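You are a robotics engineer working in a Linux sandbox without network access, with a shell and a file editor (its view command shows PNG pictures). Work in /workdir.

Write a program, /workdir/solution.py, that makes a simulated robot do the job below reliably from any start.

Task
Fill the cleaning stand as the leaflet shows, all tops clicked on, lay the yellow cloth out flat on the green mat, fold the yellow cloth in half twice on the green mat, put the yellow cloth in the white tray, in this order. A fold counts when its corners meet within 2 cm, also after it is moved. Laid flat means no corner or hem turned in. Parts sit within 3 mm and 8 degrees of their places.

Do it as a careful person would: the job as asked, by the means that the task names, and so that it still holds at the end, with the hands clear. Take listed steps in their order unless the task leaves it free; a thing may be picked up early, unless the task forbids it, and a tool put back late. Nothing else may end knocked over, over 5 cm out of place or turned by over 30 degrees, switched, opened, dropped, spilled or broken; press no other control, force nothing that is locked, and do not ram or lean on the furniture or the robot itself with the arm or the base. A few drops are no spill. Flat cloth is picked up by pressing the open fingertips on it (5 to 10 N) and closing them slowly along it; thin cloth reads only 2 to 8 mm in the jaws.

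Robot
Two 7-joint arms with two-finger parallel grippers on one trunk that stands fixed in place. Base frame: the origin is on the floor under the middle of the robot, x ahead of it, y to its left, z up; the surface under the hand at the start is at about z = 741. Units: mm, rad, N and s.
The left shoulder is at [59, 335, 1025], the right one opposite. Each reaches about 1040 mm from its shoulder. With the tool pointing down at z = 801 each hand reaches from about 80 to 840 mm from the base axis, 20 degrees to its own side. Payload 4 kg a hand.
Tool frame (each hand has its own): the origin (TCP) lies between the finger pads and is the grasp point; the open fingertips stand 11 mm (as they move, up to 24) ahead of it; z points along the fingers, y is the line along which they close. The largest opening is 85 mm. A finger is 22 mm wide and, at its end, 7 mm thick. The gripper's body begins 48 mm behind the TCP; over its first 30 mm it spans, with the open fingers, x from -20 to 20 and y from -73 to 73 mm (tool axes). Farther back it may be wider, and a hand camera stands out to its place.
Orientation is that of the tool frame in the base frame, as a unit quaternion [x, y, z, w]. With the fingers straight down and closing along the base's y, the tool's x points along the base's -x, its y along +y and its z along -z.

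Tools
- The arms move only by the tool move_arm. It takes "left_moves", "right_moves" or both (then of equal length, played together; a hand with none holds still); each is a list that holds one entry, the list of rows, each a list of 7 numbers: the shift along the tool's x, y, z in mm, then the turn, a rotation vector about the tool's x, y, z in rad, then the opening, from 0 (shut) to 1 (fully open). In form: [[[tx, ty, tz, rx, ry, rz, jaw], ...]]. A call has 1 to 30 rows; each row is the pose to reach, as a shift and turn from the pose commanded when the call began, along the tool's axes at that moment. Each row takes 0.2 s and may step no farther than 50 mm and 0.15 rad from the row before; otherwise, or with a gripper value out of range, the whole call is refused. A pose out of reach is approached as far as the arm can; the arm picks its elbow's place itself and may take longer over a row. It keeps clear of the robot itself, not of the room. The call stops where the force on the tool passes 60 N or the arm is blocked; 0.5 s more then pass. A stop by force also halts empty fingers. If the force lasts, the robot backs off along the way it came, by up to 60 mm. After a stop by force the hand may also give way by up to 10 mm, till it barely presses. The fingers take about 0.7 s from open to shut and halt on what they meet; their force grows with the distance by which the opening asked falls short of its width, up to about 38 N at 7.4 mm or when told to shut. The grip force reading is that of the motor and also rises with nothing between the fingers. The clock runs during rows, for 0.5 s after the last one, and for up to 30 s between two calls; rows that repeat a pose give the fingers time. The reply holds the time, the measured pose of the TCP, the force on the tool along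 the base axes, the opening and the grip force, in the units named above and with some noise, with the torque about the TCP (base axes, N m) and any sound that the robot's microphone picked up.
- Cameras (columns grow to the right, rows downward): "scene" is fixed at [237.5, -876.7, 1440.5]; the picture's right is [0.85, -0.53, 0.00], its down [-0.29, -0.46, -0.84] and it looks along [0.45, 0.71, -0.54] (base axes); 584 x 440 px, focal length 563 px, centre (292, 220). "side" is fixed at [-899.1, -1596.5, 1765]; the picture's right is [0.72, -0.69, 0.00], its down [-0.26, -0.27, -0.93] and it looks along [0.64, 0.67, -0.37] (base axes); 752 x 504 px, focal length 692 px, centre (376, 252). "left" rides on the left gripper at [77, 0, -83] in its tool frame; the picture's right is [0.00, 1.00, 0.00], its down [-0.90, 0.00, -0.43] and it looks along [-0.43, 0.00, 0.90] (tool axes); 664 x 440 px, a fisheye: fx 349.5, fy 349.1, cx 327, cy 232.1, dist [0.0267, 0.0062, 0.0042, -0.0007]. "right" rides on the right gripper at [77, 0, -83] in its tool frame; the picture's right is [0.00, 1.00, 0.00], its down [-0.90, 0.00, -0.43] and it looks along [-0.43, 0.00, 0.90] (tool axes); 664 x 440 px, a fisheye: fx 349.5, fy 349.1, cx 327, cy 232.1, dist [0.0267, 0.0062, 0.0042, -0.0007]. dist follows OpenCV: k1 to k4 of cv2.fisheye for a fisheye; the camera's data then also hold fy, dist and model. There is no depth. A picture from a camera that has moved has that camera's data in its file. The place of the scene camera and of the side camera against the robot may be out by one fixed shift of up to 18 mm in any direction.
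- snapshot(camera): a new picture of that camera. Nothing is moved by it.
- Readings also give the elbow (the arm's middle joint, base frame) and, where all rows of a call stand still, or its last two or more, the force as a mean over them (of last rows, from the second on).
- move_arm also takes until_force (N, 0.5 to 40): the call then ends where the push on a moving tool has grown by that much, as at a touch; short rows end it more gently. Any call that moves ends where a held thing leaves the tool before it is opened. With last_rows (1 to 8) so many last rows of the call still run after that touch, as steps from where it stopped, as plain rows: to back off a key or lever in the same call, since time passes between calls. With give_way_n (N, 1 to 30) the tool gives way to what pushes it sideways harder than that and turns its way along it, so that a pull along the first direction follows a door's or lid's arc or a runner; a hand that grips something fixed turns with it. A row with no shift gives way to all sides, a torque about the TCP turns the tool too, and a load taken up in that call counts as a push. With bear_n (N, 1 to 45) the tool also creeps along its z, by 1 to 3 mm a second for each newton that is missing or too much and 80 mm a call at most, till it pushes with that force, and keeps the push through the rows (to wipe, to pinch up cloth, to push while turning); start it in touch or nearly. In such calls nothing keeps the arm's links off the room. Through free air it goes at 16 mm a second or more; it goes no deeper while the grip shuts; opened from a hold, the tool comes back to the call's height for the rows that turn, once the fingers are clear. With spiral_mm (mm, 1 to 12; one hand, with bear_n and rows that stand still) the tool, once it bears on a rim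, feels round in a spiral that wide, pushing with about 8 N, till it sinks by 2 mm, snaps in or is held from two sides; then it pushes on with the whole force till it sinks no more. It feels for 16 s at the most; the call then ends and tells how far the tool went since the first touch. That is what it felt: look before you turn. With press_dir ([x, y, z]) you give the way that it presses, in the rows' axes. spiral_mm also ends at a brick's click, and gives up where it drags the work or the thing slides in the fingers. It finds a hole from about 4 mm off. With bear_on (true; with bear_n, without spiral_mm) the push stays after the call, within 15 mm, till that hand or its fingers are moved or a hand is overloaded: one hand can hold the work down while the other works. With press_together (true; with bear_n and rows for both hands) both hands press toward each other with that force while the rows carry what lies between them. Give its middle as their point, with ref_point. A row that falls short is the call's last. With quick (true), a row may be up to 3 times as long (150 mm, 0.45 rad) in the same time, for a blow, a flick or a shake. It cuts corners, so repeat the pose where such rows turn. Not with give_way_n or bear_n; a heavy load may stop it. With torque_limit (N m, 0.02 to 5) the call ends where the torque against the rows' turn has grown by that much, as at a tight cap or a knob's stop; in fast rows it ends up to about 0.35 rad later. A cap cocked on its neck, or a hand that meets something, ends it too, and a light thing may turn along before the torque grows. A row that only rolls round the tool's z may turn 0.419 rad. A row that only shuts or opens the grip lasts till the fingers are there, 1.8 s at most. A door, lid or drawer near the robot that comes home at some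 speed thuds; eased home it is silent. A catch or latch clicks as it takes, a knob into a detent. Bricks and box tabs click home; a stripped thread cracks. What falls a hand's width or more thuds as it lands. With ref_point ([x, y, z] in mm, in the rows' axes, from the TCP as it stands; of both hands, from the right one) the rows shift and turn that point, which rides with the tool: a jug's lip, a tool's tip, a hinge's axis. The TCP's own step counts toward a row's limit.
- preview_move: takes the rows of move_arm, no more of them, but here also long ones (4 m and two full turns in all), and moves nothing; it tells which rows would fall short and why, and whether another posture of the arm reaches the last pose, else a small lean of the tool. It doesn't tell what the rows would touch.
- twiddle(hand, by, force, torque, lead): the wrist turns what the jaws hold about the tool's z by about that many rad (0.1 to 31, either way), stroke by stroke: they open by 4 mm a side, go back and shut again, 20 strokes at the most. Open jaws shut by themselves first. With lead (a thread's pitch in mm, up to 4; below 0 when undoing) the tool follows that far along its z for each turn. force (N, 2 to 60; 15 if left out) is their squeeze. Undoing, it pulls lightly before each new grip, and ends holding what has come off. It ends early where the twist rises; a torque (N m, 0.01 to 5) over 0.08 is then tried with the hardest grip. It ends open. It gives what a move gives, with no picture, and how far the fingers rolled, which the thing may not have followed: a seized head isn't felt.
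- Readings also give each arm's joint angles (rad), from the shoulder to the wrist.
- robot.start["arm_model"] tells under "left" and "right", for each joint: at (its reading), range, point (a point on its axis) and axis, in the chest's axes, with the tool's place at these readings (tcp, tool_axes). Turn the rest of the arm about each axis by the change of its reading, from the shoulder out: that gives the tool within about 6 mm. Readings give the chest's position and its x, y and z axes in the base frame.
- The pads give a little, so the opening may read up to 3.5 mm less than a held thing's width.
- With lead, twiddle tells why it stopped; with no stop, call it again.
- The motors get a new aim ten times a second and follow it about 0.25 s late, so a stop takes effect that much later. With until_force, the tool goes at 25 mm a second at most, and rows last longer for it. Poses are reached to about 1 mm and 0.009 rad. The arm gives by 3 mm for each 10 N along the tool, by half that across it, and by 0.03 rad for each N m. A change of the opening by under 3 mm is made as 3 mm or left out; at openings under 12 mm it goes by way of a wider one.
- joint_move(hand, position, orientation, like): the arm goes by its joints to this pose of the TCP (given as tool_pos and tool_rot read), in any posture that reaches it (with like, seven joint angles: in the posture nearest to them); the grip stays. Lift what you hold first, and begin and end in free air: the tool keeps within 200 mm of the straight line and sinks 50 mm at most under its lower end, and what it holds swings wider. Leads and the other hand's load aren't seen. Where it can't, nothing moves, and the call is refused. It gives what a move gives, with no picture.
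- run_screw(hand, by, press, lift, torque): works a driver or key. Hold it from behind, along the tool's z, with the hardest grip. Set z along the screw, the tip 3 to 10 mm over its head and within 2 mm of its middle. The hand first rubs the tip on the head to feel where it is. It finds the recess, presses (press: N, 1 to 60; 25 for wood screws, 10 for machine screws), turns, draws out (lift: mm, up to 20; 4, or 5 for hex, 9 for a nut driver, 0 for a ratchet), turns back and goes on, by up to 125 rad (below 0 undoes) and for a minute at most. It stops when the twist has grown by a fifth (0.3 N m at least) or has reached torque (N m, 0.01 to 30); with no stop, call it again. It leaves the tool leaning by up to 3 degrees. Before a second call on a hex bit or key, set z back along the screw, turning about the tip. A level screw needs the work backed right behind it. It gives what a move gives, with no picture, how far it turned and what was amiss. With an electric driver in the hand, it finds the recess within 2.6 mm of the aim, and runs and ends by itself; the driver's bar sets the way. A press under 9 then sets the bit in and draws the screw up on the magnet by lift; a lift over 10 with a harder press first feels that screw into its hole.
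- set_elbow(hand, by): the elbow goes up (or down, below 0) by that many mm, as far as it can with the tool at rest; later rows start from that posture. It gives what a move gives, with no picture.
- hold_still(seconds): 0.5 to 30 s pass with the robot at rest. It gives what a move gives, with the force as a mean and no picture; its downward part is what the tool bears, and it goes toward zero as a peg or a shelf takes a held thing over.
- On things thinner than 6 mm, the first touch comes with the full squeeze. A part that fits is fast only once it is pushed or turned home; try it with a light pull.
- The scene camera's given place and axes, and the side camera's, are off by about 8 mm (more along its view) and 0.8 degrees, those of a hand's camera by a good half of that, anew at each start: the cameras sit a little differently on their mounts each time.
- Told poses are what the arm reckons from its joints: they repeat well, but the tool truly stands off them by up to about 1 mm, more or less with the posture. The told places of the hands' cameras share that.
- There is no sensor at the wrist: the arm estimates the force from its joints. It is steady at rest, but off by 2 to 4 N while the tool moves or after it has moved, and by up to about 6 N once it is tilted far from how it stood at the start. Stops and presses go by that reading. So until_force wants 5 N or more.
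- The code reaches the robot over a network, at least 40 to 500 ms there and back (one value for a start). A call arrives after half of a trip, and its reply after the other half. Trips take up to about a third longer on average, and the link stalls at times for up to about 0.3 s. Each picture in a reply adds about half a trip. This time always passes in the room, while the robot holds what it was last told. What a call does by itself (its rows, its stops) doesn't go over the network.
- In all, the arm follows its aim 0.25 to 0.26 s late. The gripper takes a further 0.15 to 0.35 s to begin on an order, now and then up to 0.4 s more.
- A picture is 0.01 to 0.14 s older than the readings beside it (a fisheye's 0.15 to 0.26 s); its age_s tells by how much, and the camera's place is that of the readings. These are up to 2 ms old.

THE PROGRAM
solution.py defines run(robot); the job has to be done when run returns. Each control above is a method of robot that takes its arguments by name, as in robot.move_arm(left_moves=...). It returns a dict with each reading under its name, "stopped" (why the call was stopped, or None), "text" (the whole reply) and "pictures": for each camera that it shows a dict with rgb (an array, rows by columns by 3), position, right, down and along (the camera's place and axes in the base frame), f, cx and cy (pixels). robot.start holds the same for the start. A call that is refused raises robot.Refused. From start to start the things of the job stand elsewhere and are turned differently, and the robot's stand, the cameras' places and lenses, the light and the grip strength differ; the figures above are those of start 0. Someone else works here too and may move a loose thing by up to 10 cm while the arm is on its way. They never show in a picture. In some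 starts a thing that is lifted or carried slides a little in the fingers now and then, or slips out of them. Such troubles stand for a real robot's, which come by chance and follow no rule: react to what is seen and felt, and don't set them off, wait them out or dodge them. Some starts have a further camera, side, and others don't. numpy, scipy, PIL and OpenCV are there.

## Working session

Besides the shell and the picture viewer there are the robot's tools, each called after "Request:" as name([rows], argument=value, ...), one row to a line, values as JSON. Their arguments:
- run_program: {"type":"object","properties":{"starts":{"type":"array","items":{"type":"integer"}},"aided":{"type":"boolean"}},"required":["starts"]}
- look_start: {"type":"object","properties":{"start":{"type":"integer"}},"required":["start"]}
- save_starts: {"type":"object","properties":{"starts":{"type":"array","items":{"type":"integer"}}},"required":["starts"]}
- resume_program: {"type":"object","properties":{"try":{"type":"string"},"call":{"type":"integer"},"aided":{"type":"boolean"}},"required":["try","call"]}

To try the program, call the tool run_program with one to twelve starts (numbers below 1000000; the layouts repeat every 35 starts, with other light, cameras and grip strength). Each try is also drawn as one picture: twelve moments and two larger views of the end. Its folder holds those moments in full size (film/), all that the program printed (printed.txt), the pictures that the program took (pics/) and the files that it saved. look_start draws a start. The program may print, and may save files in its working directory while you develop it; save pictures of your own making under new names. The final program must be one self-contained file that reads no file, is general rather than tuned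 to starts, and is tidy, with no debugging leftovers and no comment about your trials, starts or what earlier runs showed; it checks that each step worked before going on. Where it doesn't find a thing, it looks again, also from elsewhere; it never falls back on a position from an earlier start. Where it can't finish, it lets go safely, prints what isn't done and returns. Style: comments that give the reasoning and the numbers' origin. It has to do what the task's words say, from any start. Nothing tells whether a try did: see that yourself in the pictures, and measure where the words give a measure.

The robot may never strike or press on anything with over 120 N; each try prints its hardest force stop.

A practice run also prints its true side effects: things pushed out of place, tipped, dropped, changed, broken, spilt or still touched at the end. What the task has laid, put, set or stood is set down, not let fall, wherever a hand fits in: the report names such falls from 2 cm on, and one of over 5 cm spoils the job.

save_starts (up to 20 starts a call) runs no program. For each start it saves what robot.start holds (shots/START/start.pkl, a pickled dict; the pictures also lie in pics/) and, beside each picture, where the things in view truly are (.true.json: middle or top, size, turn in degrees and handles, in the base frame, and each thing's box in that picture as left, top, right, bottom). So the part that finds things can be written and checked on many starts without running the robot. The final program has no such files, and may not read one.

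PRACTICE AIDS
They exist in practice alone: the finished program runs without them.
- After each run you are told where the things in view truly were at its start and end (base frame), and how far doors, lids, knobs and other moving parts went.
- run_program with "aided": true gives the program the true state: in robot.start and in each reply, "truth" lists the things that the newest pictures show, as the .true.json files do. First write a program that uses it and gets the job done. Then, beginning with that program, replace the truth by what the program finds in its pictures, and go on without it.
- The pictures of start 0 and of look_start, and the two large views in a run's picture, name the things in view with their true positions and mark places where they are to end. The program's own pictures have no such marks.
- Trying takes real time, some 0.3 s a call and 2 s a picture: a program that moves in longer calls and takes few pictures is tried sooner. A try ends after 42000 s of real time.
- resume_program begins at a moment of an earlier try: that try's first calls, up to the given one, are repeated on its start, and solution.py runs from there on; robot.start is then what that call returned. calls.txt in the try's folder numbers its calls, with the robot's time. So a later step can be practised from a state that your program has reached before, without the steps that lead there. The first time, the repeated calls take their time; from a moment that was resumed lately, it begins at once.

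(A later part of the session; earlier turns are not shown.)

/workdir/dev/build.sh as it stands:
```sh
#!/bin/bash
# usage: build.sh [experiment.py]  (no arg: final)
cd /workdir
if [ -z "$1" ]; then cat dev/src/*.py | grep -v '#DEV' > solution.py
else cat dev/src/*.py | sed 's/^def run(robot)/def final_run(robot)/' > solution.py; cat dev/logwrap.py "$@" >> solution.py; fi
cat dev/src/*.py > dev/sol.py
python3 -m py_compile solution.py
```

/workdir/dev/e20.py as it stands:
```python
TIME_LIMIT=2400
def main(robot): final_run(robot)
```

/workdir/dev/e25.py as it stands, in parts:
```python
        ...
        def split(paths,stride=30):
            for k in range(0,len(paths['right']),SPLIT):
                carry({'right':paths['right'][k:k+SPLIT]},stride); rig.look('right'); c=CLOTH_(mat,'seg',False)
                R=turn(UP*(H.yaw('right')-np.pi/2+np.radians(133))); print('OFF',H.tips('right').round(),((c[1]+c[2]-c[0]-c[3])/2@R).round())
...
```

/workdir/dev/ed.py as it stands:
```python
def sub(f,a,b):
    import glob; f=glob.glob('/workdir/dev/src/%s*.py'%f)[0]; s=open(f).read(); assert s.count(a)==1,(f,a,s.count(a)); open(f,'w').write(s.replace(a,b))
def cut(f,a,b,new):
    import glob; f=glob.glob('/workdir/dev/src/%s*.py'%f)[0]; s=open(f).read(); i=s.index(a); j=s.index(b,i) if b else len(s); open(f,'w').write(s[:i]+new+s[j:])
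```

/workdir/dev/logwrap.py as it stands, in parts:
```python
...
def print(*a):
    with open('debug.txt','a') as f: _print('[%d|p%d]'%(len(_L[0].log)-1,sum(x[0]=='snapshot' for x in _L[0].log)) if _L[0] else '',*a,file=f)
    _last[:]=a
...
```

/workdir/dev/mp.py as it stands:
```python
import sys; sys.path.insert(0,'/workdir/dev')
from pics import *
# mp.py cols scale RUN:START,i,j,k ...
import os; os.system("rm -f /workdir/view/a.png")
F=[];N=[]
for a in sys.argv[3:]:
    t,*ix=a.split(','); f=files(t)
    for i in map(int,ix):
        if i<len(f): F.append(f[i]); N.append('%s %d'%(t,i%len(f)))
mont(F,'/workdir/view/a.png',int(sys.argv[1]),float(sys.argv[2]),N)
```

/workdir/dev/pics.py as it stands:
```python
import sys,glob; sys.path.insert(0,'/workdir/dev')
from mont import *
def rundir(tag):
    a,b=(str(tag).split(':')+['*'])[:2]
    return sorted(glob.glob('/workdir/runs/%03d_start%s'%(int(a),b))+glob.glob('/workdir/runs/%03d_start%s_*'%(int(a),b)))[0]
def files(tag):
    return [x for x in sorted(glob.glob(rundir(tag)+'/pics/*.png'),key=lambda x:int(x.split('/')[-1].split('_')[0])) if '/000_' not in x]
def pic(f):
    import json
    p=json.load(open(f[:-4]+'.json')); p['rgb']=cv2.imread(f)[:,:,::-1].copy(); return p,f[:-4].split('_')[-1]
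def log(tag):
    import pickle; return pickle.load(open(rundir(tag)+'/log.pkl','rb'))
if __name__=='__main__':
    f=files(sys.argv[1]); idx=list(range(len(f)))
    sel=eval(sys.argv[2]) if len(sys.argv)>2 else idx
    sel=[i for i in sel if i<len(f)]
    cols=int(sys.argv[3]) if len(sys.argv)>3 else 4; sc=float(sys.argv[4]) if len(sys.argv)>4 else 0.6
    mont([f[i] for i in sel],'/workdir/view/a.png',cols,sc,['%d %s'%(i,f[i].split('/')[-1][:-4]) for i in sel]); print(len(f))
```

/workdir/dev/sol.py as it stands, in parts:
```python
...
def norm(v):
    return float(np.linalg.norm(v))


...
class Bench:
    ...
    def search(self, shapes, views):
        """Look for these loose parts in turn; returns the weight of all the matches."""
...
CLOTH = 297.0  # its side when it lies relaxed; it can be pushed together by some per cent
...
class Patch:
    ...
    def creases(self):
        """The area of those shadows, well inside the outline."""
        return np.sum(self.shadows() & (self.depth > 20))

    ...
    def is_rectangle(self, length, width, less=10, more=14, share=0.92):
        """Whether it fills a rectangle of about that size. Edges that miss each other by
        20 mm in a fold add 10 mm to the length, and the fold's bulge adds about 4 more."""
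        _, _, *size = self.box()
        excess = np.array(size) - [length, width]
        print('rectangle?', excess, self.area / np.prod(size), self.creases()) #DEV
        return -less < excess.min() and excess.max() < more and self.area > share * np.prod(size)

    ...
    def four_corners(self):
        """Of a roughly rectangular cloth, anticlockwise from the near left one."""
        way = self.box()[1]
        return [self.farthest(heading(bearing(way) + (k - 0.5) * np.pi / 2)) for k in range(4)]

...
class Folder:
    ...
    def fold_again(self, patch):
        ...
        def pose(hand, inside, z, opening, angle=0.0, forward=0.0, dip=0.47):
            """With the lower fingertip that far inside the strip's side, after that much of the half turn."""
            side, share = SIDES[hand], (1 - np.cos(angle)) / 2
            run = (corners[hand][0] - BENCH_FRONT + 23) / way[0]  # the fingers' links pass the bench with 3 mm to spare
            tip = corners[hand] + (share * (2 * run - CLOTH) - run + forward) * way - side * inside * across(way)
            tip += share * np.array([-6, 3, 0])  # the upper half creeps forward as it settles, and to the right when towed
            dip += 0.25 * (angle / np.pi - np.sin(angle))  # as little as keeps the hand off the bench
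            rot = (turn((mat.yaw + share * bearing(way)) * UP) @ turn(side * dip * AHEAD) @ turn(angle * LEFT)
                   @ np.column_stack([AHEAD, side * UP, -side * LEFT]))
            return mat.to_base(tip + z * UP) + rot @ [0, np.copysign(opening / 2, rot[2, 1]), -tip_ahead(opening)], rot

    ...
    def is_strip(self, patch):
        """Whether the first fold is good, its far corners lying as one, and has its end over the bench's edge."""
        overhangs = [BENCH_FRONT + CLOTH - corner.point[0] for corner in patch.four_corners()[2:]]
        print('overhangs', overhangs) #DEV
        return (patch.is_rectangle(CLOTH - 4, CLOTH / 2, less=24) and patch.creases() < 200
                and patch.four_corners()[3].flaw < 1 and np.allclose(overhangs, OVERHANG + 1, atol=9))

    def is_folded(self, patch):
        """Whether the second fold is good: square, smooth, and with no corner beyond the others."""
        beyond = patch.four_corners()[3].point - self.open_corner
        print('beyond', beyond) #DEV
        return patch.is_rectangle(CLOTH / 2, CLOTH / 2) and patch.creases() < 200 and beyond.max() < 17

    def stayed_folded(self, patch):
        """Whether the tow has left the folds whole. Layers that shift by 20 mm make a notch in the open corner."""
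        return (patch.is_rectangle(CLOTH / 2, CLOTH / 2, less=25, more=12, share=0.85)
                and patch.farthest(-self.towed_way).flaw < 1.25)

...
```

View /workdir/view/a.png

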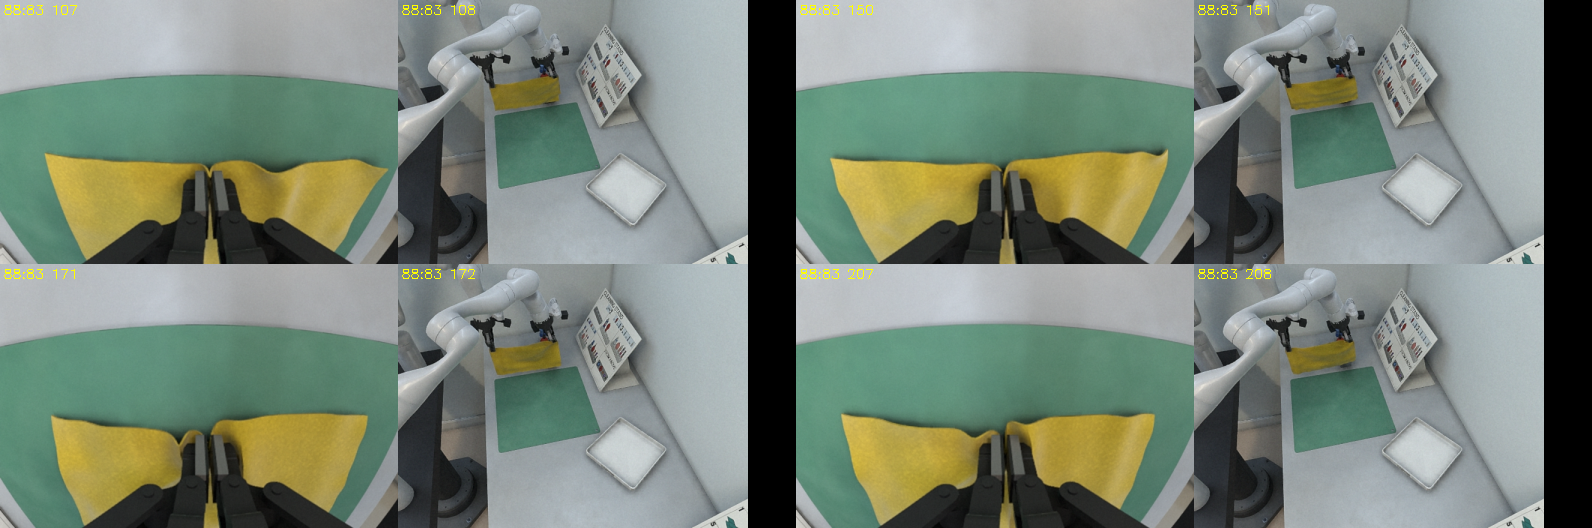

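```bash
cd /workdir/dev; cat > t_strip.py <<'E'
import re,glob,sys,ast,numpy as np
O=[];P=[]
C=lambda l:np.array(ast.literal_eval(re.search(r'\[\[.*\]\]',l).group()))
for run in sys.argv[1:]:
  for d in sorted(glob.glob('/workdir/runs/%03d_start*'%int(run))):
    r,s=re.findall(r'(\d+)_start(\d+)',d)[0]; D=open(d+'/debug.txt').read().split('\n')
    for k,l in enumerate(D):
        if '] overhangs' in l and 'CLOTH' in D[k-1]:
            oh=[float(x) for x in re.findall(r'\(([-\d.]+)\)',l)]; c=C(D[k-1]); o=np.argsort(c[:,0]); far=c[o[2]]-c[o[3]]; near=c[o[0]]-c[o[1]]
            ok=any('] faces' in x for x in D[k:k+4]); pin=[x for x in D[:k] if '] pinched' in x]
            nx=[i for i in range(k,len(D)) if 'CLOTH  [' in D[i]]; S=''
            if ok and nx and 'beyond' in D[nx[0]+1]:
                c2=C(D[nx[0]]); S='S%d S2d %d'%(max(np.linalg.norm(a-b) for a in c2 for b in c2),max(np.linalg.norm((a-b)[:2]) for a in c2 for b in c2))
                P.append((max(np.linalg.norm(a-b) for a in c2 for b in c2),'%s:%s %s off %s %s %s %s'%(int(r),s,S,np.round(c2[o[:2]].mean(0)-c2[o[2:]].mean(0)),D[nx[0]+1].split('] ')[1],D[nx[0]+2].split('? ')[1][:22],D[nx[0]-1].split('] ')[-1])))
            O.append((np.linalg.norm(far),'%s:%s #%d far %s near %s oh %.0f/%.0f %s cr %s fl %s %s %s P%s'%(int(r),s,int(re.match(r'\[\d+\|p(\d+)',l)[1])-1,far,near,*oh,D[k+1].split('? ')[1][:19],D[k+1].split()[-1],D[k-2].split('] ')[-1],'OK' if ok else 'REJ',S,re.findall(r"', ([\d.]+)",pin[-1]) if pin else '')))
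for _,o in sorted(O): print(o)
print()
for _,o in sorted(P): print(o)
E
python3 t_strip.py 69 74 75 88
```

```text
69:51 #168 far [0 1 1] near [-4  5  4] oh 25/27 [3.17 2.99] 0.98104 cr 0 fl [0.6 0.5 0.2 0.3] OK S8 S2d 7 P['2.2', '2.2']
69:49 #116 far [0 0 2] near [ -1 -10  -5] oh 23/28 [9.8  2.97] 0.95791 cr 0 fl [1.1 0.8 0.3 0.4] OK S8 S2d 7 P['2.5', '2.5']
69:53 #133 far [ 0  1 -2] near [-1  6  3] oh 27/27 [1.93 3.04] 0.97641 cr 0 fl [1.2 0.6 0.4 0.3] OK  P['2.4', '2.4']
69:53 #137 far [ 0  1 -2] near [-1 -5 -1] oh 27/28 [2.22 3.02] 0.97715 cr 0 fl [1.1 0.5 0.4 0.3] OK S11 S2d 11 P['2.4', '2.4']
69:59 #126 far [-2  1  0] near [-3  4  8] oh 22/26 [3.66 3.12] 0.98464 cr 0 fl [0.7 0.4 0.2 0.4] OK  P['2.4', '2.4']
69:59 #130 far [-2  1  0] near [-3  2  8] oh 22/26 [4.46 3.9 ] 0.97497 cr 0 fl [0.6 0.5 0.2 0.4] OK S82 S2d 82 P['2.4', '2.4']
75:84 #114 far [-1  0  2] near [-3  5  4] oh 24/26 [3.08 3.09] 0.97675 cr 0 fl [0.7 0.7 0.2 0.2] OK S9 S2d 7 P['2.3', '2.3']
69:50 #99 far [-1 -1 -2] near [0 2 5] oh 25/28 [1.3  3.09] 0.98409 cr 0 fl [0.7 0.5 0.3 0.2] OK S6 S2d 5 P['3.1', '3.1']
69:55 #107 far [-1 -1  2] near [-4  5  7] oh 25/30 [4.61 3.62] 0.96661 cr 0 fl [1.1 0.4 0.2 0.4] OK S10 S2d 5 P['2.3', '2.3']
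74:78 #120 far [-1 -2 -1] near [-2  6 -1] oh 25/27 [1.35 4.78] 0.96673 cr 0 fl [0.6 0.5 0.4 0.3] OK S16 S2d 15 P['2.6', '2.6']
75:84 #110 far [-1 -1  2] near [-3  6  2] oh 24/26 [4.07 3.98] 0.97354 cr 0 fl [0.5 0.8 0.3 0.3] OK  P['2.3', '2.3']
75:93 #101 far [-1 -2 -1] near [ 0 -4 -3] oh 27/28 [-3.7   2.44] 0.987 cr 0 fl [0.8 0.7 0.2 0.3] OK S7 S2d 7 P['2.4', '2.4']
75:93 #97 far [-1 -2 -1] near [ 0 -6  0] oh 26/28 [-1.42  3.61] 0.979 cr 0 fl [0.8 0.5 0.2 0.3] OK  P['2.4', '2.4']
88:75 #109 far [-1 -1 -2] near [-6  7  7] oh 25/26 [2.08 4.  ] 0.97253 cr 0 fl [0.4 0.4 0.3 0.3] OK S17 S2d 17 P['2.4', '2.4']
69:52 #122 far [-2  0  2] near [-1 -2 -1] oh 22/27 [5.3  2.03] 0.98427 cr 0 fl [0.9 0.3 0.2 0.2] OK S9 S2d 8 P['2.3', '2.3']
88:80 #93 far [-2  2  0] near [-4  5  2] oh 23/24 [5.4  3.54] 0.97418 cr 0 fl [0.7 0.4 0.3 0.4] OK S9 S2d 7 P['2.4', '2.4']
74:67 #130 far [-2  1  2] near [-3  3  1] oh 26/28 [2.42 3.16] 0.96028 cr 1 fl [0.8 0.6 0.2 0.3] OK S9 S2d 7 P['2.5', '2.5']
74:76 #111 far [-2 -1 -2] near [-8  5 10] oh 28/30 [-0.23  4.34] 0.970 cr 0 fl [0.8 0.4 0.3 0.2] OK  P['2.3', '2.3']
88:81 #91 far [-1 -2 -2] near [-7  4  5] oh 26/28 [2.99 4.42] 0.96514 cr 0 fl [0.7 0.6 0.2 0.3] OK S11 S2d 7 P['2.3', '2.3']
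88:82 #121 far [-2 -1 -2] near [-4  6  6] oh 24/26 [5.62 3.63] 0.97061 cr 0 fl [0.5 0.5 0.2 0.3] OK S10 S2d 8 P['2.4', '2.4']
69:60 #91 far [-3  1  1] near [-4  7  3] oh 22/25 [3.48 4.28] 0.97634 cr 0 fl [0.5 0.5 0.3 0.3] OK  P['2.2', '2.2']
69:60 #95 far [-3  1  1] near [-4  7  2] oh 23/25 [3.   4.31] 0.97751 cr 0 fl [0.5 0.4 0.3 0.3] OK  P['2.2', '2.2']
69:60 #99 far [-3  1  1] near [-4  4  3] oh 23/25 [2.9  4.98] 0.97307 cr 0 fl [0.6 0.5 0.2 0.3] OK  P['2.2', '2.2']
74:64 #120 far [-3 -1 -1] near [-3 -3 -3] oh 28/27 [0.48 1.91] 0.97436 cr 0 fl [0.6 0.6 0.3 0.3] OK S10 S2d 5 P['2.3', '2.3']
75:87 #111 far [-3 -1 -1] near [-1  7  5] oh 25/21 [6.  3.5] 0.9727600 cr 0 fl [0.6 0.5 0.2 0.3] OK S11 S2d 11 P['2.3', '2.3']
69:54 #93 far [-3  2  0] near [-2  1 -1] oh 22/24 [6.91 3.2 ] 0.97392 cr 0 fl [0.7 0.4 0.3 0.5] OK S13 S2d 11 P['2.4', '2.4']
75:113 #114 far [ 0 -3 -2] near [-1  5  0] oh 23/26 [5.55 5.03] 0.96013 cr 0 fl [0.6 0.9 0.3 0.2] OK S14 S2d 12 P['2.4', '2.4']
69:58 #100 far [-3  1 -2] near [ -3  -7 -10] oh 23/30 [2.9  3.01] 0.97368 cr 0 fl [0.8 0.5 0.3 0.2] OK S14 S2d 13 P['3.6', '2.8']
74:62 #107 far [-1 -2 -3] near [-2  6  1] oh 27/27 [1.8  3.26] 0.97048 cr 0 fl [0.5 0.4 0.2 0.3] OK S11 S2d 11 P['2.4', '2.4']
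74:71 #112 far [-3  1 -2] near [0 7 8] oh 27/27 [2.17 1.76] 0.98070 cr 0 fl [0.6 0.4 0.3 0.4] OK S11 S2d 11 P['2.3', '2.3']
74:95 #101 far [-2  3  1] near [-4  7  0] oh 28/31 [-4.29  1.92] 0.976 cr 0 fl [0.6 0.5 0.3 0.3] OK S16 S2d 16 P['2.3', '2.6']
75:113 #110 far [-1 -3 -2] near [-3  5 -1] oh 23/24 [5.07 5.41] 0.96789 cr 0 fl [0.6 0.6 0.3 0.3] OK  P['2.4', '2.4']
75:99 #104 far [-3  1 -2] near [0 3 6] oh 23/25 [4.97 2.5 ] 0.98109 cr 0 fl [1.  0.6 0.3 0.3] OK S12 S2d 11 P['2.4', '2.4']
88:95 #144 far [-3 -2 -1] near [-4  7  3] oh 26/26 [-2.18  2.16] 0.982 cr 0 fl [0.7 0.5 0.3 0.3] OK S21 S2d 17 P['2.3', '2.3']
74:69 #111 far [-2 -3 -2] near [ 0 -4  0] oh 29/28 [-1.69  4.29] 0.967 cr 0 fl [0.7 0.7 0.3 0.4] OK S11 S2d 9 P['2.3', '2.3']
88:65 #119 far [-2 -3 -2] near [-1  4  1] oh 25/26 [3.01 2.94] 0.97416 cr 0 fl [0.9 0.4 0.2 0.3] OK S7 S2d 7 P['2.5', '2.5']
74:64 #116 far [-4 -1 -1] near [-1 -4 -3] oh 26/27 [0.95 2.7 ] 0.97888 cr 0 fl [0.6 0.4 0.2 0.3] OK  P['2.3', '2.3']
75:87 #107 far [-4 -1 -1] near [-2  7  5] oh 25/21 [6.  4.5] 0.9641506 cr 0 fl [0.5 0.3 0.2 0.3] OK  P['2.3', '2.3']
75:99 #100 far [-4  1 -2] near [-1 -3 -5] oh 23/24 [5.11 3.25] 0.97692 cr 0 fl [1.  0.5 0.2 0.3] OK  P['2.4', '2.4']
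75:72 #123 far [-3 -2 -3] near [ 0 -6 -3] oh 23/25 [1.91 3.92] 0.97299 cr 0 fl [0.6 0.6 0.2 0.4] OK S11 S2d 10 P['2.3', '2.3']
88:66 #111 far [-3 -3 -2] near [-2  4  0] oh 25/25 [1.  3.5] 0.9731513 cr 0 fl [1.2 0.4 0.2 0.3] OK S9 S2d 6 P['2.3', '2.3']
88:79 #150 far [-3 -2 -3] near [-1  6  2] oh 23/24 [5.2  3.56] 0.97754 cr 0 fl [0.4 0.4 0.2 0.3] OK S12 S2d 11 P['2.3', '2.3']
74:95 #226 far [-2  4  2] near [-8  6  3] oh 31/30 [-3.91  2.18] 0.962 cr 0 fl [0.7 0.7 0.4 0.4] OK S24 S2d 19 P['2.3', '2.3']
75:111 #108 far [-4 -3 -1] near [ 0 -3 -1] oh 24/25 [3.31 4.07] 0.97350 cr 0 fl [1.5 0.6 0.2 0.3] OK  P['2.2', '2.2']
75:111 #112 far [-4 -3 -1] near [-1 -3 -2] oh 25/25 [1.98 3.5 ] 0.97415 cr 0 fl [1.6 0.7 0.3 0.4] OK S10 S2d 9 P['2.2', '2.2']
75:130 #123 far [-5  1  0] near [-3  6 -2] oh 25/25 [1.41 2.95] 0.96848 cr 0 fl [0.8 0.5 0.4 0.4] OK  P['2.3', '2.3']
75:130 #127 far [-5  1  0] near [ 0 -5  0] oh 25/26 [-0.4   3.17] 0.971 cr 0 fl [0.9 0.6 0.3 0.3] OK S13 S2d 13 P['2.3', '2.3']
75:73 #91 far [-4 -3 -1] near [-1  4  1] oh 23/22 [5.71 5.67] 0.96801 cr 0 fl [1.1 0.5 0.3 0.3] OK  P['2.4', '2.4']
75:73 #95 far [-4 -3 -1] near [-2 -4 -2] oh 22/24 [4.7  4.81] 0.97065 cr 0 fl [0.9 0.5 0.3 0.4] OK S15 S2d 13 P['2.4', '2.4']
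88:92 #97 far [-3 -4 -1] near [-2  6  0] oh 23/26 [6.09 4.15] 0.97428 cr 0 fl [0.5 0.4 0.1 0.2] OK S6 S2d 5 P['2.3', '2.3']
75:72 #119 far [-3 -2 -4] near [-1  6  0] oh 23/24 [1.76 4.68] 0.97418 cr 0 fl [0.8 0.5 0.3 0.5] OK  P['2.3', '2.3']
75:104 #100 far [-5 -1 -2] near [ -2 -10  -8] oh 24/27 [7.05 3.57] 0.97201 cr 0 fl [0.5 0.6 0.2 0.3] OK  P['2.5', '2.5']
75:91 #122 far [-4  4  0] near [-1 -6 -9] oh 26/24 [1.97 2.83] 0.96830 cr 0 fl [0.7 0.5 0.3 0.4] OK S10 S2d 7 P['2.4', '2.4']
75:104 #104 far [-5 -2 -2] near [-1 -7 -6] oh 25/28 [2.94 4.31] 0.97785 cr 0 fl [0.9 0.6 0.2 0.3] OK S13 S2d 13 P['2.5', '2.5']
74:63 #142 far [-3 -5  2] near [-5  3  6] oh 25/28 [4.44 3.37] 0.97090 cr 0 fl [0.7 0.6 0.3 0.3] OK S11 S2d 11 P['2.4', '2.4']
74:70 #123 far [-5 -3 -2] near [-1  8  0] oh 27/28 [-0.4   3.61] 0.974 cr 0 fl [0.6 0.6 0.3 0.2] OK S15 S2d 15 P['2.5', '2.5']
75:91 #118 far [-5  4  0] near [-1 -7 -7] oh 26/24 [2.   2.49] 0.97301 cr 0 fl [0.8 0.5 0.4 0.4] OK  P['2.4', '2.4']
74:77 #118 far [-5 -3 -3] near [-4  5  5] oh 27/28 [-1.62  3.02] 0.981 cr 0 fl [0.7 0.5 0.2 0.3] OK S12 S2d 12 P['2.3', '2.3']
74:68 #153 far [-7  2 -3] near [-7 10 18] oh 29/25 [0.97 2.16] 0.97729 cr 0 fl [0.8 0.7 0.4 0.6] OK S14 S2d 13 P['2.3', '2.3']
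88:74 #118 far [-7  0  5] near [-10   2   8] oh 26/23 [8.37 2.73] 0.96225 cr 0 fl [0.6 0.4 0.2 0.3] OK  P['2.5', '2.5']
88:74 #122 far [-7  0  5] near [-3 -3  8] oh 25/24 [9.21 2.96] 0.95134 cr 0 fl [1.1 0.5 0.3 0.3] OK S10 S2d 8 P['2.5', '2.5']
69:57 #177 far [-9  3  6] near [-6 -1 -2] oh 27/24 [5.18 1.7 ] 0.97248 cr 0 fl [0.5 0.6 0.3 0.5] OK S11 S2d 10 P['2.4', '2.4']
88:83 #173 far [ -2 -11   1] near [-1  4  5] oh 23/17 [7.31 0.31] 0.97209 cr 179 fl [0.4 0.4 0.3 0.4] REJ  P['2.3', '2.3']
88:83 #209 far [-1 15 -1] near [-3 -6 -5] oh 27/22 [3.99 0.02] 0.97385 cr 80 fl [0.6 0.4 0.5 0.4] OK S29 S2d 26 P['2.3', '2.6']
69:60 #177 far [-11  10   3] near [-11  -2   7] oh 23/26 [10.8  3.4] 0.96996 cr 0 fl [0.8 0.5 0.5 1.7] OK S24 S2d 23 P['2.2', '2.2']
88:83 #152 far [-15  14  -3] near [-16   3  -5] oh 21/13 [17.28  0.47] 0.968 cr 0 fl [0.4 0.5 0.5 1.6] REJ  P['2.3', '2.6']
69:56 #146 far [-11 -12  23] near [-11   4  10] oh 24/27 [2.53 3.3 ] 0.96818 cr 0 fl [0.7 0.4 0.2 0.5] OK  P['2.3', '2.3']
69:56 #150 far [-11 -12  23] near [-11   3  10] oh 25/28 [2.73 3.44] 0.96703 cr 0 fl [0.7 0.6 0.3 0.4] OK S20 S2d 12 P['2.3', '2.3']
69:56 #142 far [-12 -12  23] near [-11   3  13] oh 26/27 [3.69 2.02] 0.97317 cr 0 fl [0.6 0.4 0.3 0.4] OK  P['2.3', '2.3']
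88:83 #109 far [-14  32  -1] near [ -9  -4 -17] oh 25/40 [ 7.  13.5] 0.91795 cr 0 fl [0.6 0.5 0.3 1.6] REJ  P['2.3', '2.6']

69:50 S6 S2d 5 off [2. 3. 3.] beyond [4.49 5.56 0.  ] [4.45 7.57] 0.97195554 [0.5 0.3 1.5 0.5]
88:92 S6 S2d 5 off [0. 0. 3.] beyond [0.03 1.32 0.  ] [1.55 5.75] 0.98206273 [0.5 0.5 0.4 0.2]
75:93 S7 S2d 7 off [1. 2. 2.] beyond [0.58 5.64 0.  ] [2.5  7.44] 0.96417855 [0.4 0.3 1.7 0.5]
88:65 S7 S2d 7 off [-5.  1.  3.] beyond [-0.13  1.84  0.  ] [-0.5  5.5] 0.98258331 [0.4 0.5 0.3 0.4]
69:51 S8 S2d 7 off [-2.  5.  4.] beyond [0.42 5.62 0.  ] [4.5 6.5] 0.9684166139 [0.4 0.3 0.9 0.4]
69:49 S8 S2d 7 off [ 4. -2.  3.] beyond [4.09 2.48 0.  ] [7.04 5.61] 0.96746531 [0.7 0.3 0.7 0.5]
74:67 S9 S2d 7 off [2. 4. 6.] beyond [3.14 6.07 0.  ] [7.24 5.94] 0.96686918 [0.5 0.3 1.5 0.4]
88:80 S9 S2d 7 off [4. 0. 5.] beyond [2.5  2.45 0.  ] [3.49 6.56] 0.96557195 [0.5 0.3 0.6 0.3]
75:84 S9 S2d 7 off [ 6. -2.  3.] beyond [7.39 2.06 0.  ] [4.09 6.68] 0.96599485 [0.4 0.3 0.4 0.5]
69:52 S9 S2d 8 off [1. 6. 5.] beyond [3.39 9.41 0.  ] [ 4.55 10.59] 0.955836 [0.4 0.3 2.1 0.4]
88:66 S9 S2d 6 off [-3. -1.  8.] beyond [-0.61  0.03  0.  ] [-1.5  3.5] 0.99462943 [0.3 0.4 0.3 0.3]
88:82 S10 S2d 8 off [-2. -1.  5.] beyond [-0.22  3.13  0.  ] [0.5 5.5] 0.9808683106 [0.5 0.4 0.5 0.5]
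88:74 S10 S2d 8 off [-0.  5.  5.] beyond [-0.05  8.62  0.  ] [3.06 7.74] 0.96591590 [0.3 0.3 1.4 0.6]
69:55 S10 S2d 5 off [2. 3. 5.] beyond [5.23 8.04 0.  ] [4.64 8.81] 0.96468118 [0.4 0.3 1.8 0.6]
74:64 S10 S2d 5 off [2. 4. 8.] beyond [1.25 5.42 0.  ] [2.9  5.64] 0.97653983 [0.4 0.4 0.8 0.3]
75:111 S10 S2d 9 off [ 6. -1.  4.] beyond [6.13 1.39 0.  ] [4.41 6.49] 0.96600600 [0.4 0.3 0.6 0.6]
75:91 S10 S2d 7 off [4. 1. 6.] beyond [4.68 3.52 0.  ] [4.37 4.54] 0.98406737 [0.3 0.4 0.6 0.4]
75:72 S11 S2d 10 off [4. 6. 4.] beyond [3.6  8.39 0.  ] [4.94 8.56] 0.95679019 [0.5 0.5 1.9 0.4]
69:53 S11 S2d 11 off [-2.  8.  4.] beyond [-0.03 10.7   0.  ] [ 2.6  10.17] 0.963690 [0.4 0.3 1.8 0.2]
74:69 S11 S2d 9 off [2. 6. 6.] beyond [3.75 8.33 0.  ] [2.46 7.76] 0.97093797 [0.5 0.3 1.5 0.3]
74:71 S11 S2d 11 off [-2.  6.  2.] beyond [ 0.79 11.8   0.  ] [3.14 9.73] 0.96182858 [0.4 0.3 1.8 0.6]
69:57 S11 S2d 10 off [2. 8. 2.] beyond [4.11 8.72 0.  ] [2.53 8.79] 0.96649592 [0.4 0.3 2.1 0.4]
75:87 S11 S2d 11 off [5. 5. 3.] beyond [4.61 4.76 0.  ] [0.5 7.5] 0.9747031491 [0.4 0.3 1.3 0.3]
88:81 S11 S2d 7 off [-5.  1.  6.] beyond [-0.02  3.19  0.  ] [1.17 4.54] 0.98857030 [0.5 0.4 0.3 0.4]
74:63 S11 S2d 11 off [4. 8. 2.] beyond [3.37 9.65 0.  ] [ 5.23 10.51] 0.964108 [0.4 0.3 2.1 0.5]
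74:62 S11 S2d 11 off [0. 8. 4.] beyond [0.74 8.62 0.  ] [2.44 8.69] 0.96514246 [0.5 0.3 1.7 0.2]
88:79 S12 S2d 11 off [2. 8. 4.] beyond [0.57 9.55 0.  ] [1.91 9.81] 0.96586768 [0.4 0.2 1.5 0.3]
75:99 S12 S2d 11 off [ 6. -5.  3.] beyond [ 7.02 -0.37  0.  ] [3.02 5.61] 0.97824913 [0.3 0.4 0.4 0.7]
74:77 S12 S2d 12 off [0. 8. 2.] beyond [-0.18 11.67  0.  ] [ 3.11 11.98] 0.953099 [0.6 0.3 1.8 0.5]
69:54 S13 S2d 11 off [4. 9. 7.] beyond [6.05 8.15 0.  ] [3.17 9.59] 0.97016557 [0.5 0.2 1.7 0.3]
75:130 S13 S2d 13 off [10.  0.  3.] beyond [8.   4.48 0.  ] [2.42 5.55] 0.97177239 [0.4 0.3 0.9 0.2]
75:104 S13 S2d 13 off [ 8. -2.  3.] beyond [7.82 2.82 0.  ] [4.3  7.07] 0.96312431 [0.5 0.3 0.6 0.6]
74:68 S14 S2d 13 off [4. 8. 6.] beyond [ 0.81 13.24  0.  ] [ 3.84 12.88] 0.956863 [0.7 0.3 1.7 0.6]
75:113 S14 S2d 12 off [10.  2.  7.] beyond [8.96 3.54 0.  ] [5.3  6.66] 0.96867483 [0.4 0.3 1.  0.3]
69:58 S14 S2d 13 off [ 6. -4.  4.] beyond [7.33 3.36 0.  ] [5.47 7.63] 0.96134538 [0.6 0.2 2.1 1.7]
75:73 S15 S2d 13 off [11. -5.  5.] beyond [ 9.49 -1.38  0.  ] [2.5 7.5] 0.9813931237 [0.3 0.4 0.3 0.8]
74:70 S15 S2d 15 off [10.  6.  2.] beyond [8.4  6.55 0.  ] [3.15 8.82] 0.96423228 [0.6 0.3 1.3 0.3]
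74:78 S16 S2d 15 off [ 2. 12.  4.] beyond [ 2.75 13.03  0.  ] [ 1.45 12.99] 0.959714 [0.5 0.3 1.7 0.3]
74:95 S16 S2d 16 off [-4. 11.  7.] beyond [-4.12 14.69  0.  ] [ 0.68 14.65] 0.948344 [0.5 0.4 1.3 0.3]
88:75 S17 S2d 17 off [12.  8.  2.] beyond [11.34 10.54  0.  ] [ 4.68 10.12] 0.961757 [0.5 0.4 1.6 0.4]
69:56 S20 S2d 12 off [ 4.  2. 12.] beyond [2.4  8.26 0.  ] [5.17 5.16] 0.97293411 [0.5 0.2 0.6 0.4]
88:95 S21 S2d 17 off [ 2.  4. 18.] beyond [10.33  8.34  0.  ] [3.5 9.5] 0.9477431712 [0.5 0.4 1.6 1.4]
69:60 S24 S2d 23 off [-4. 14.  2.] beyond [ 2.13 10.02  0.  ] [ 4.29 12.62] 0.952710 [0.6 0.4 2.  0.6]
74:95 S24 S2d 19 off [-12.   6.  10.] beyond [-1.47 15.71  0.  ] [ 1.1 12. ] 0.95590472 [0.4 0.3 1.1 0.6]
88:83 S29 S2d 26 off [ 2. 18. 14.] beyond [ 8.98 16.59  0.  ] [ 0.97 12.68] 0.953987 [0.3 0.4 1.7 0.8]
69:59 S82 S2d 82 off [-36. -66.   3.] beyond [-3.65  1.72  0.  ] [2.54 4.84] 0.97073792 [0.3 0.4 0.6 0.3]
```

```bash
cd /workdir/dev; python3 mp.py 4 0.6 88:83,106,149,170,206 88:95,141,142 88:75,106,107 88:74,115,116 88:80,90,91 88:79,147,148 88:66,108,109
```

```text
(no output)
```

View /workdir/view/a.png

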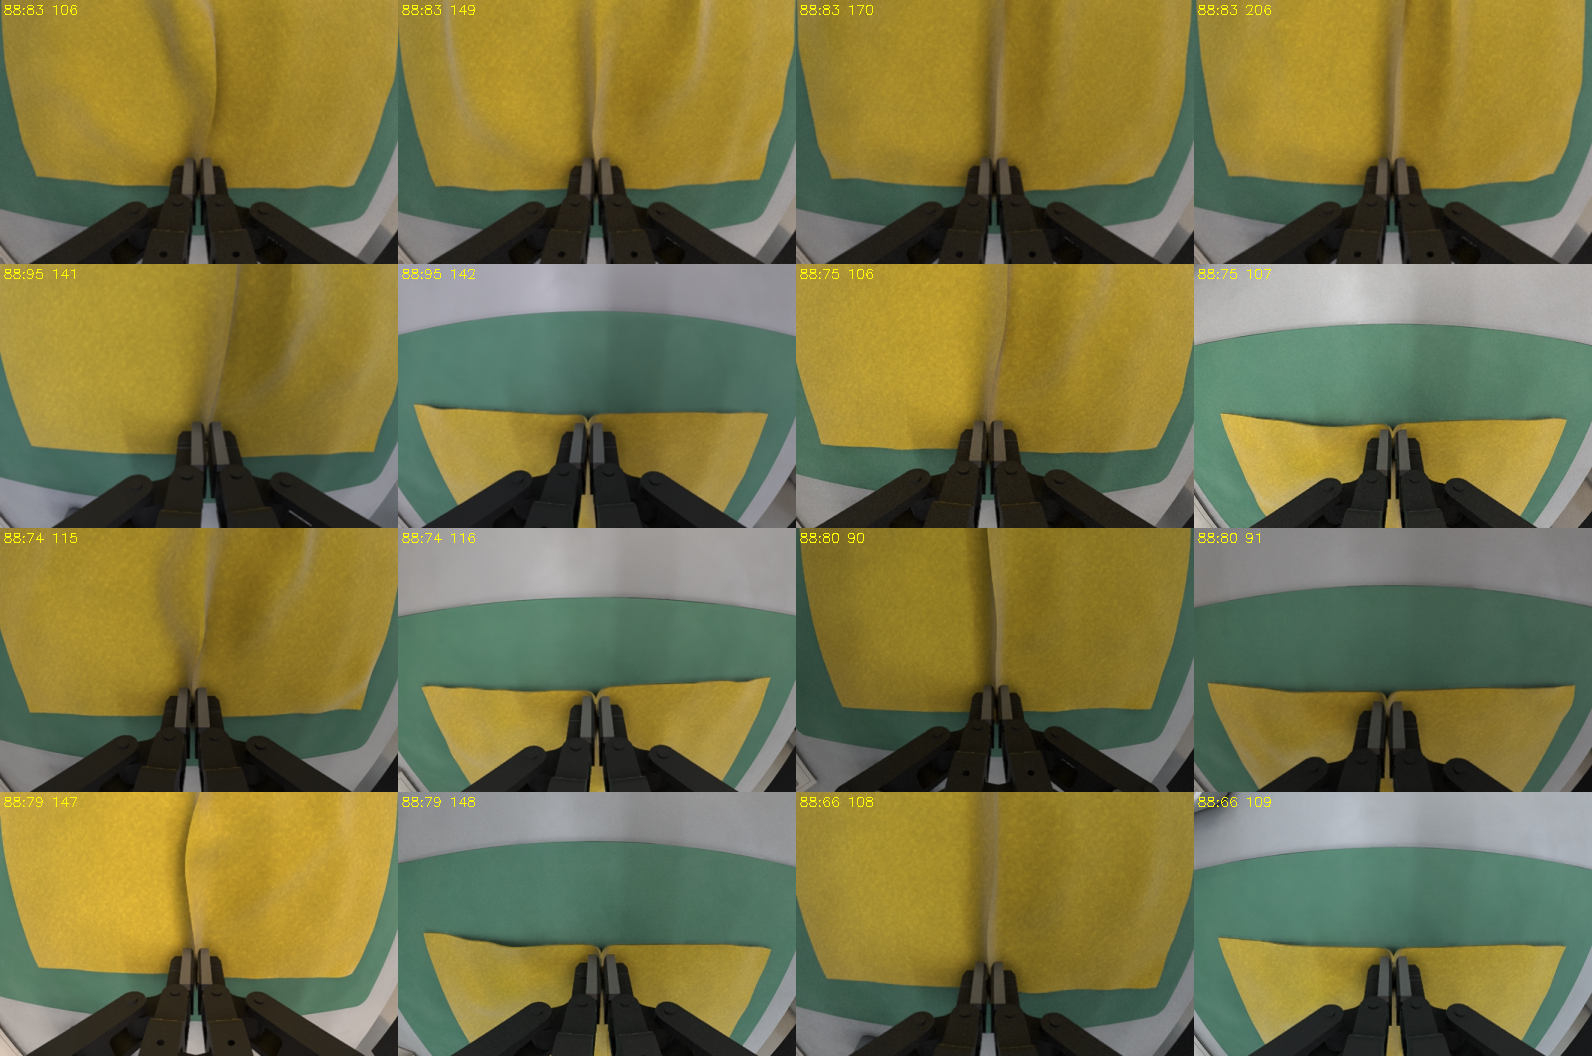

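```bash
cd /workdir; cat > /tmp/e.py <<'E'
import sys; sys.path.insert(0,'/workdir/dev')
from ed import *
sub('80',"less=24) and patch.creases() < 200","less=24) and patch.creases() < 30")
sub('80',"np.array([-6, 3, 0])","np.array([-6, 2, 0])")
cut('80','        beyond = patch.four_corners()[3].point - self.open_corner','    def stayed_folded','''        corner = patch.four_corners()[3]
        beyond = np.maximum(corner.point - self.open_corner, 0)
        print('beyond', beyond) #DEV
        # Of the 20 mm, 7 are kept for the hidden corners and the layers' height.
        return patch.is_rectangle(CLOTH / 2, CLOTH / 2) and patch.creases() < 200 and corner.flaw < 1.2 and norm(beyond) < 13

''')
E
python3 /tmp/e.py; sed -i 's/TIME_LIMIT=2400/TIME_LIMIT=3000/' dev/e20.py; dev/build.sh dev/e20.py; python3 -c "import solution"
```

```text
(no output)
```

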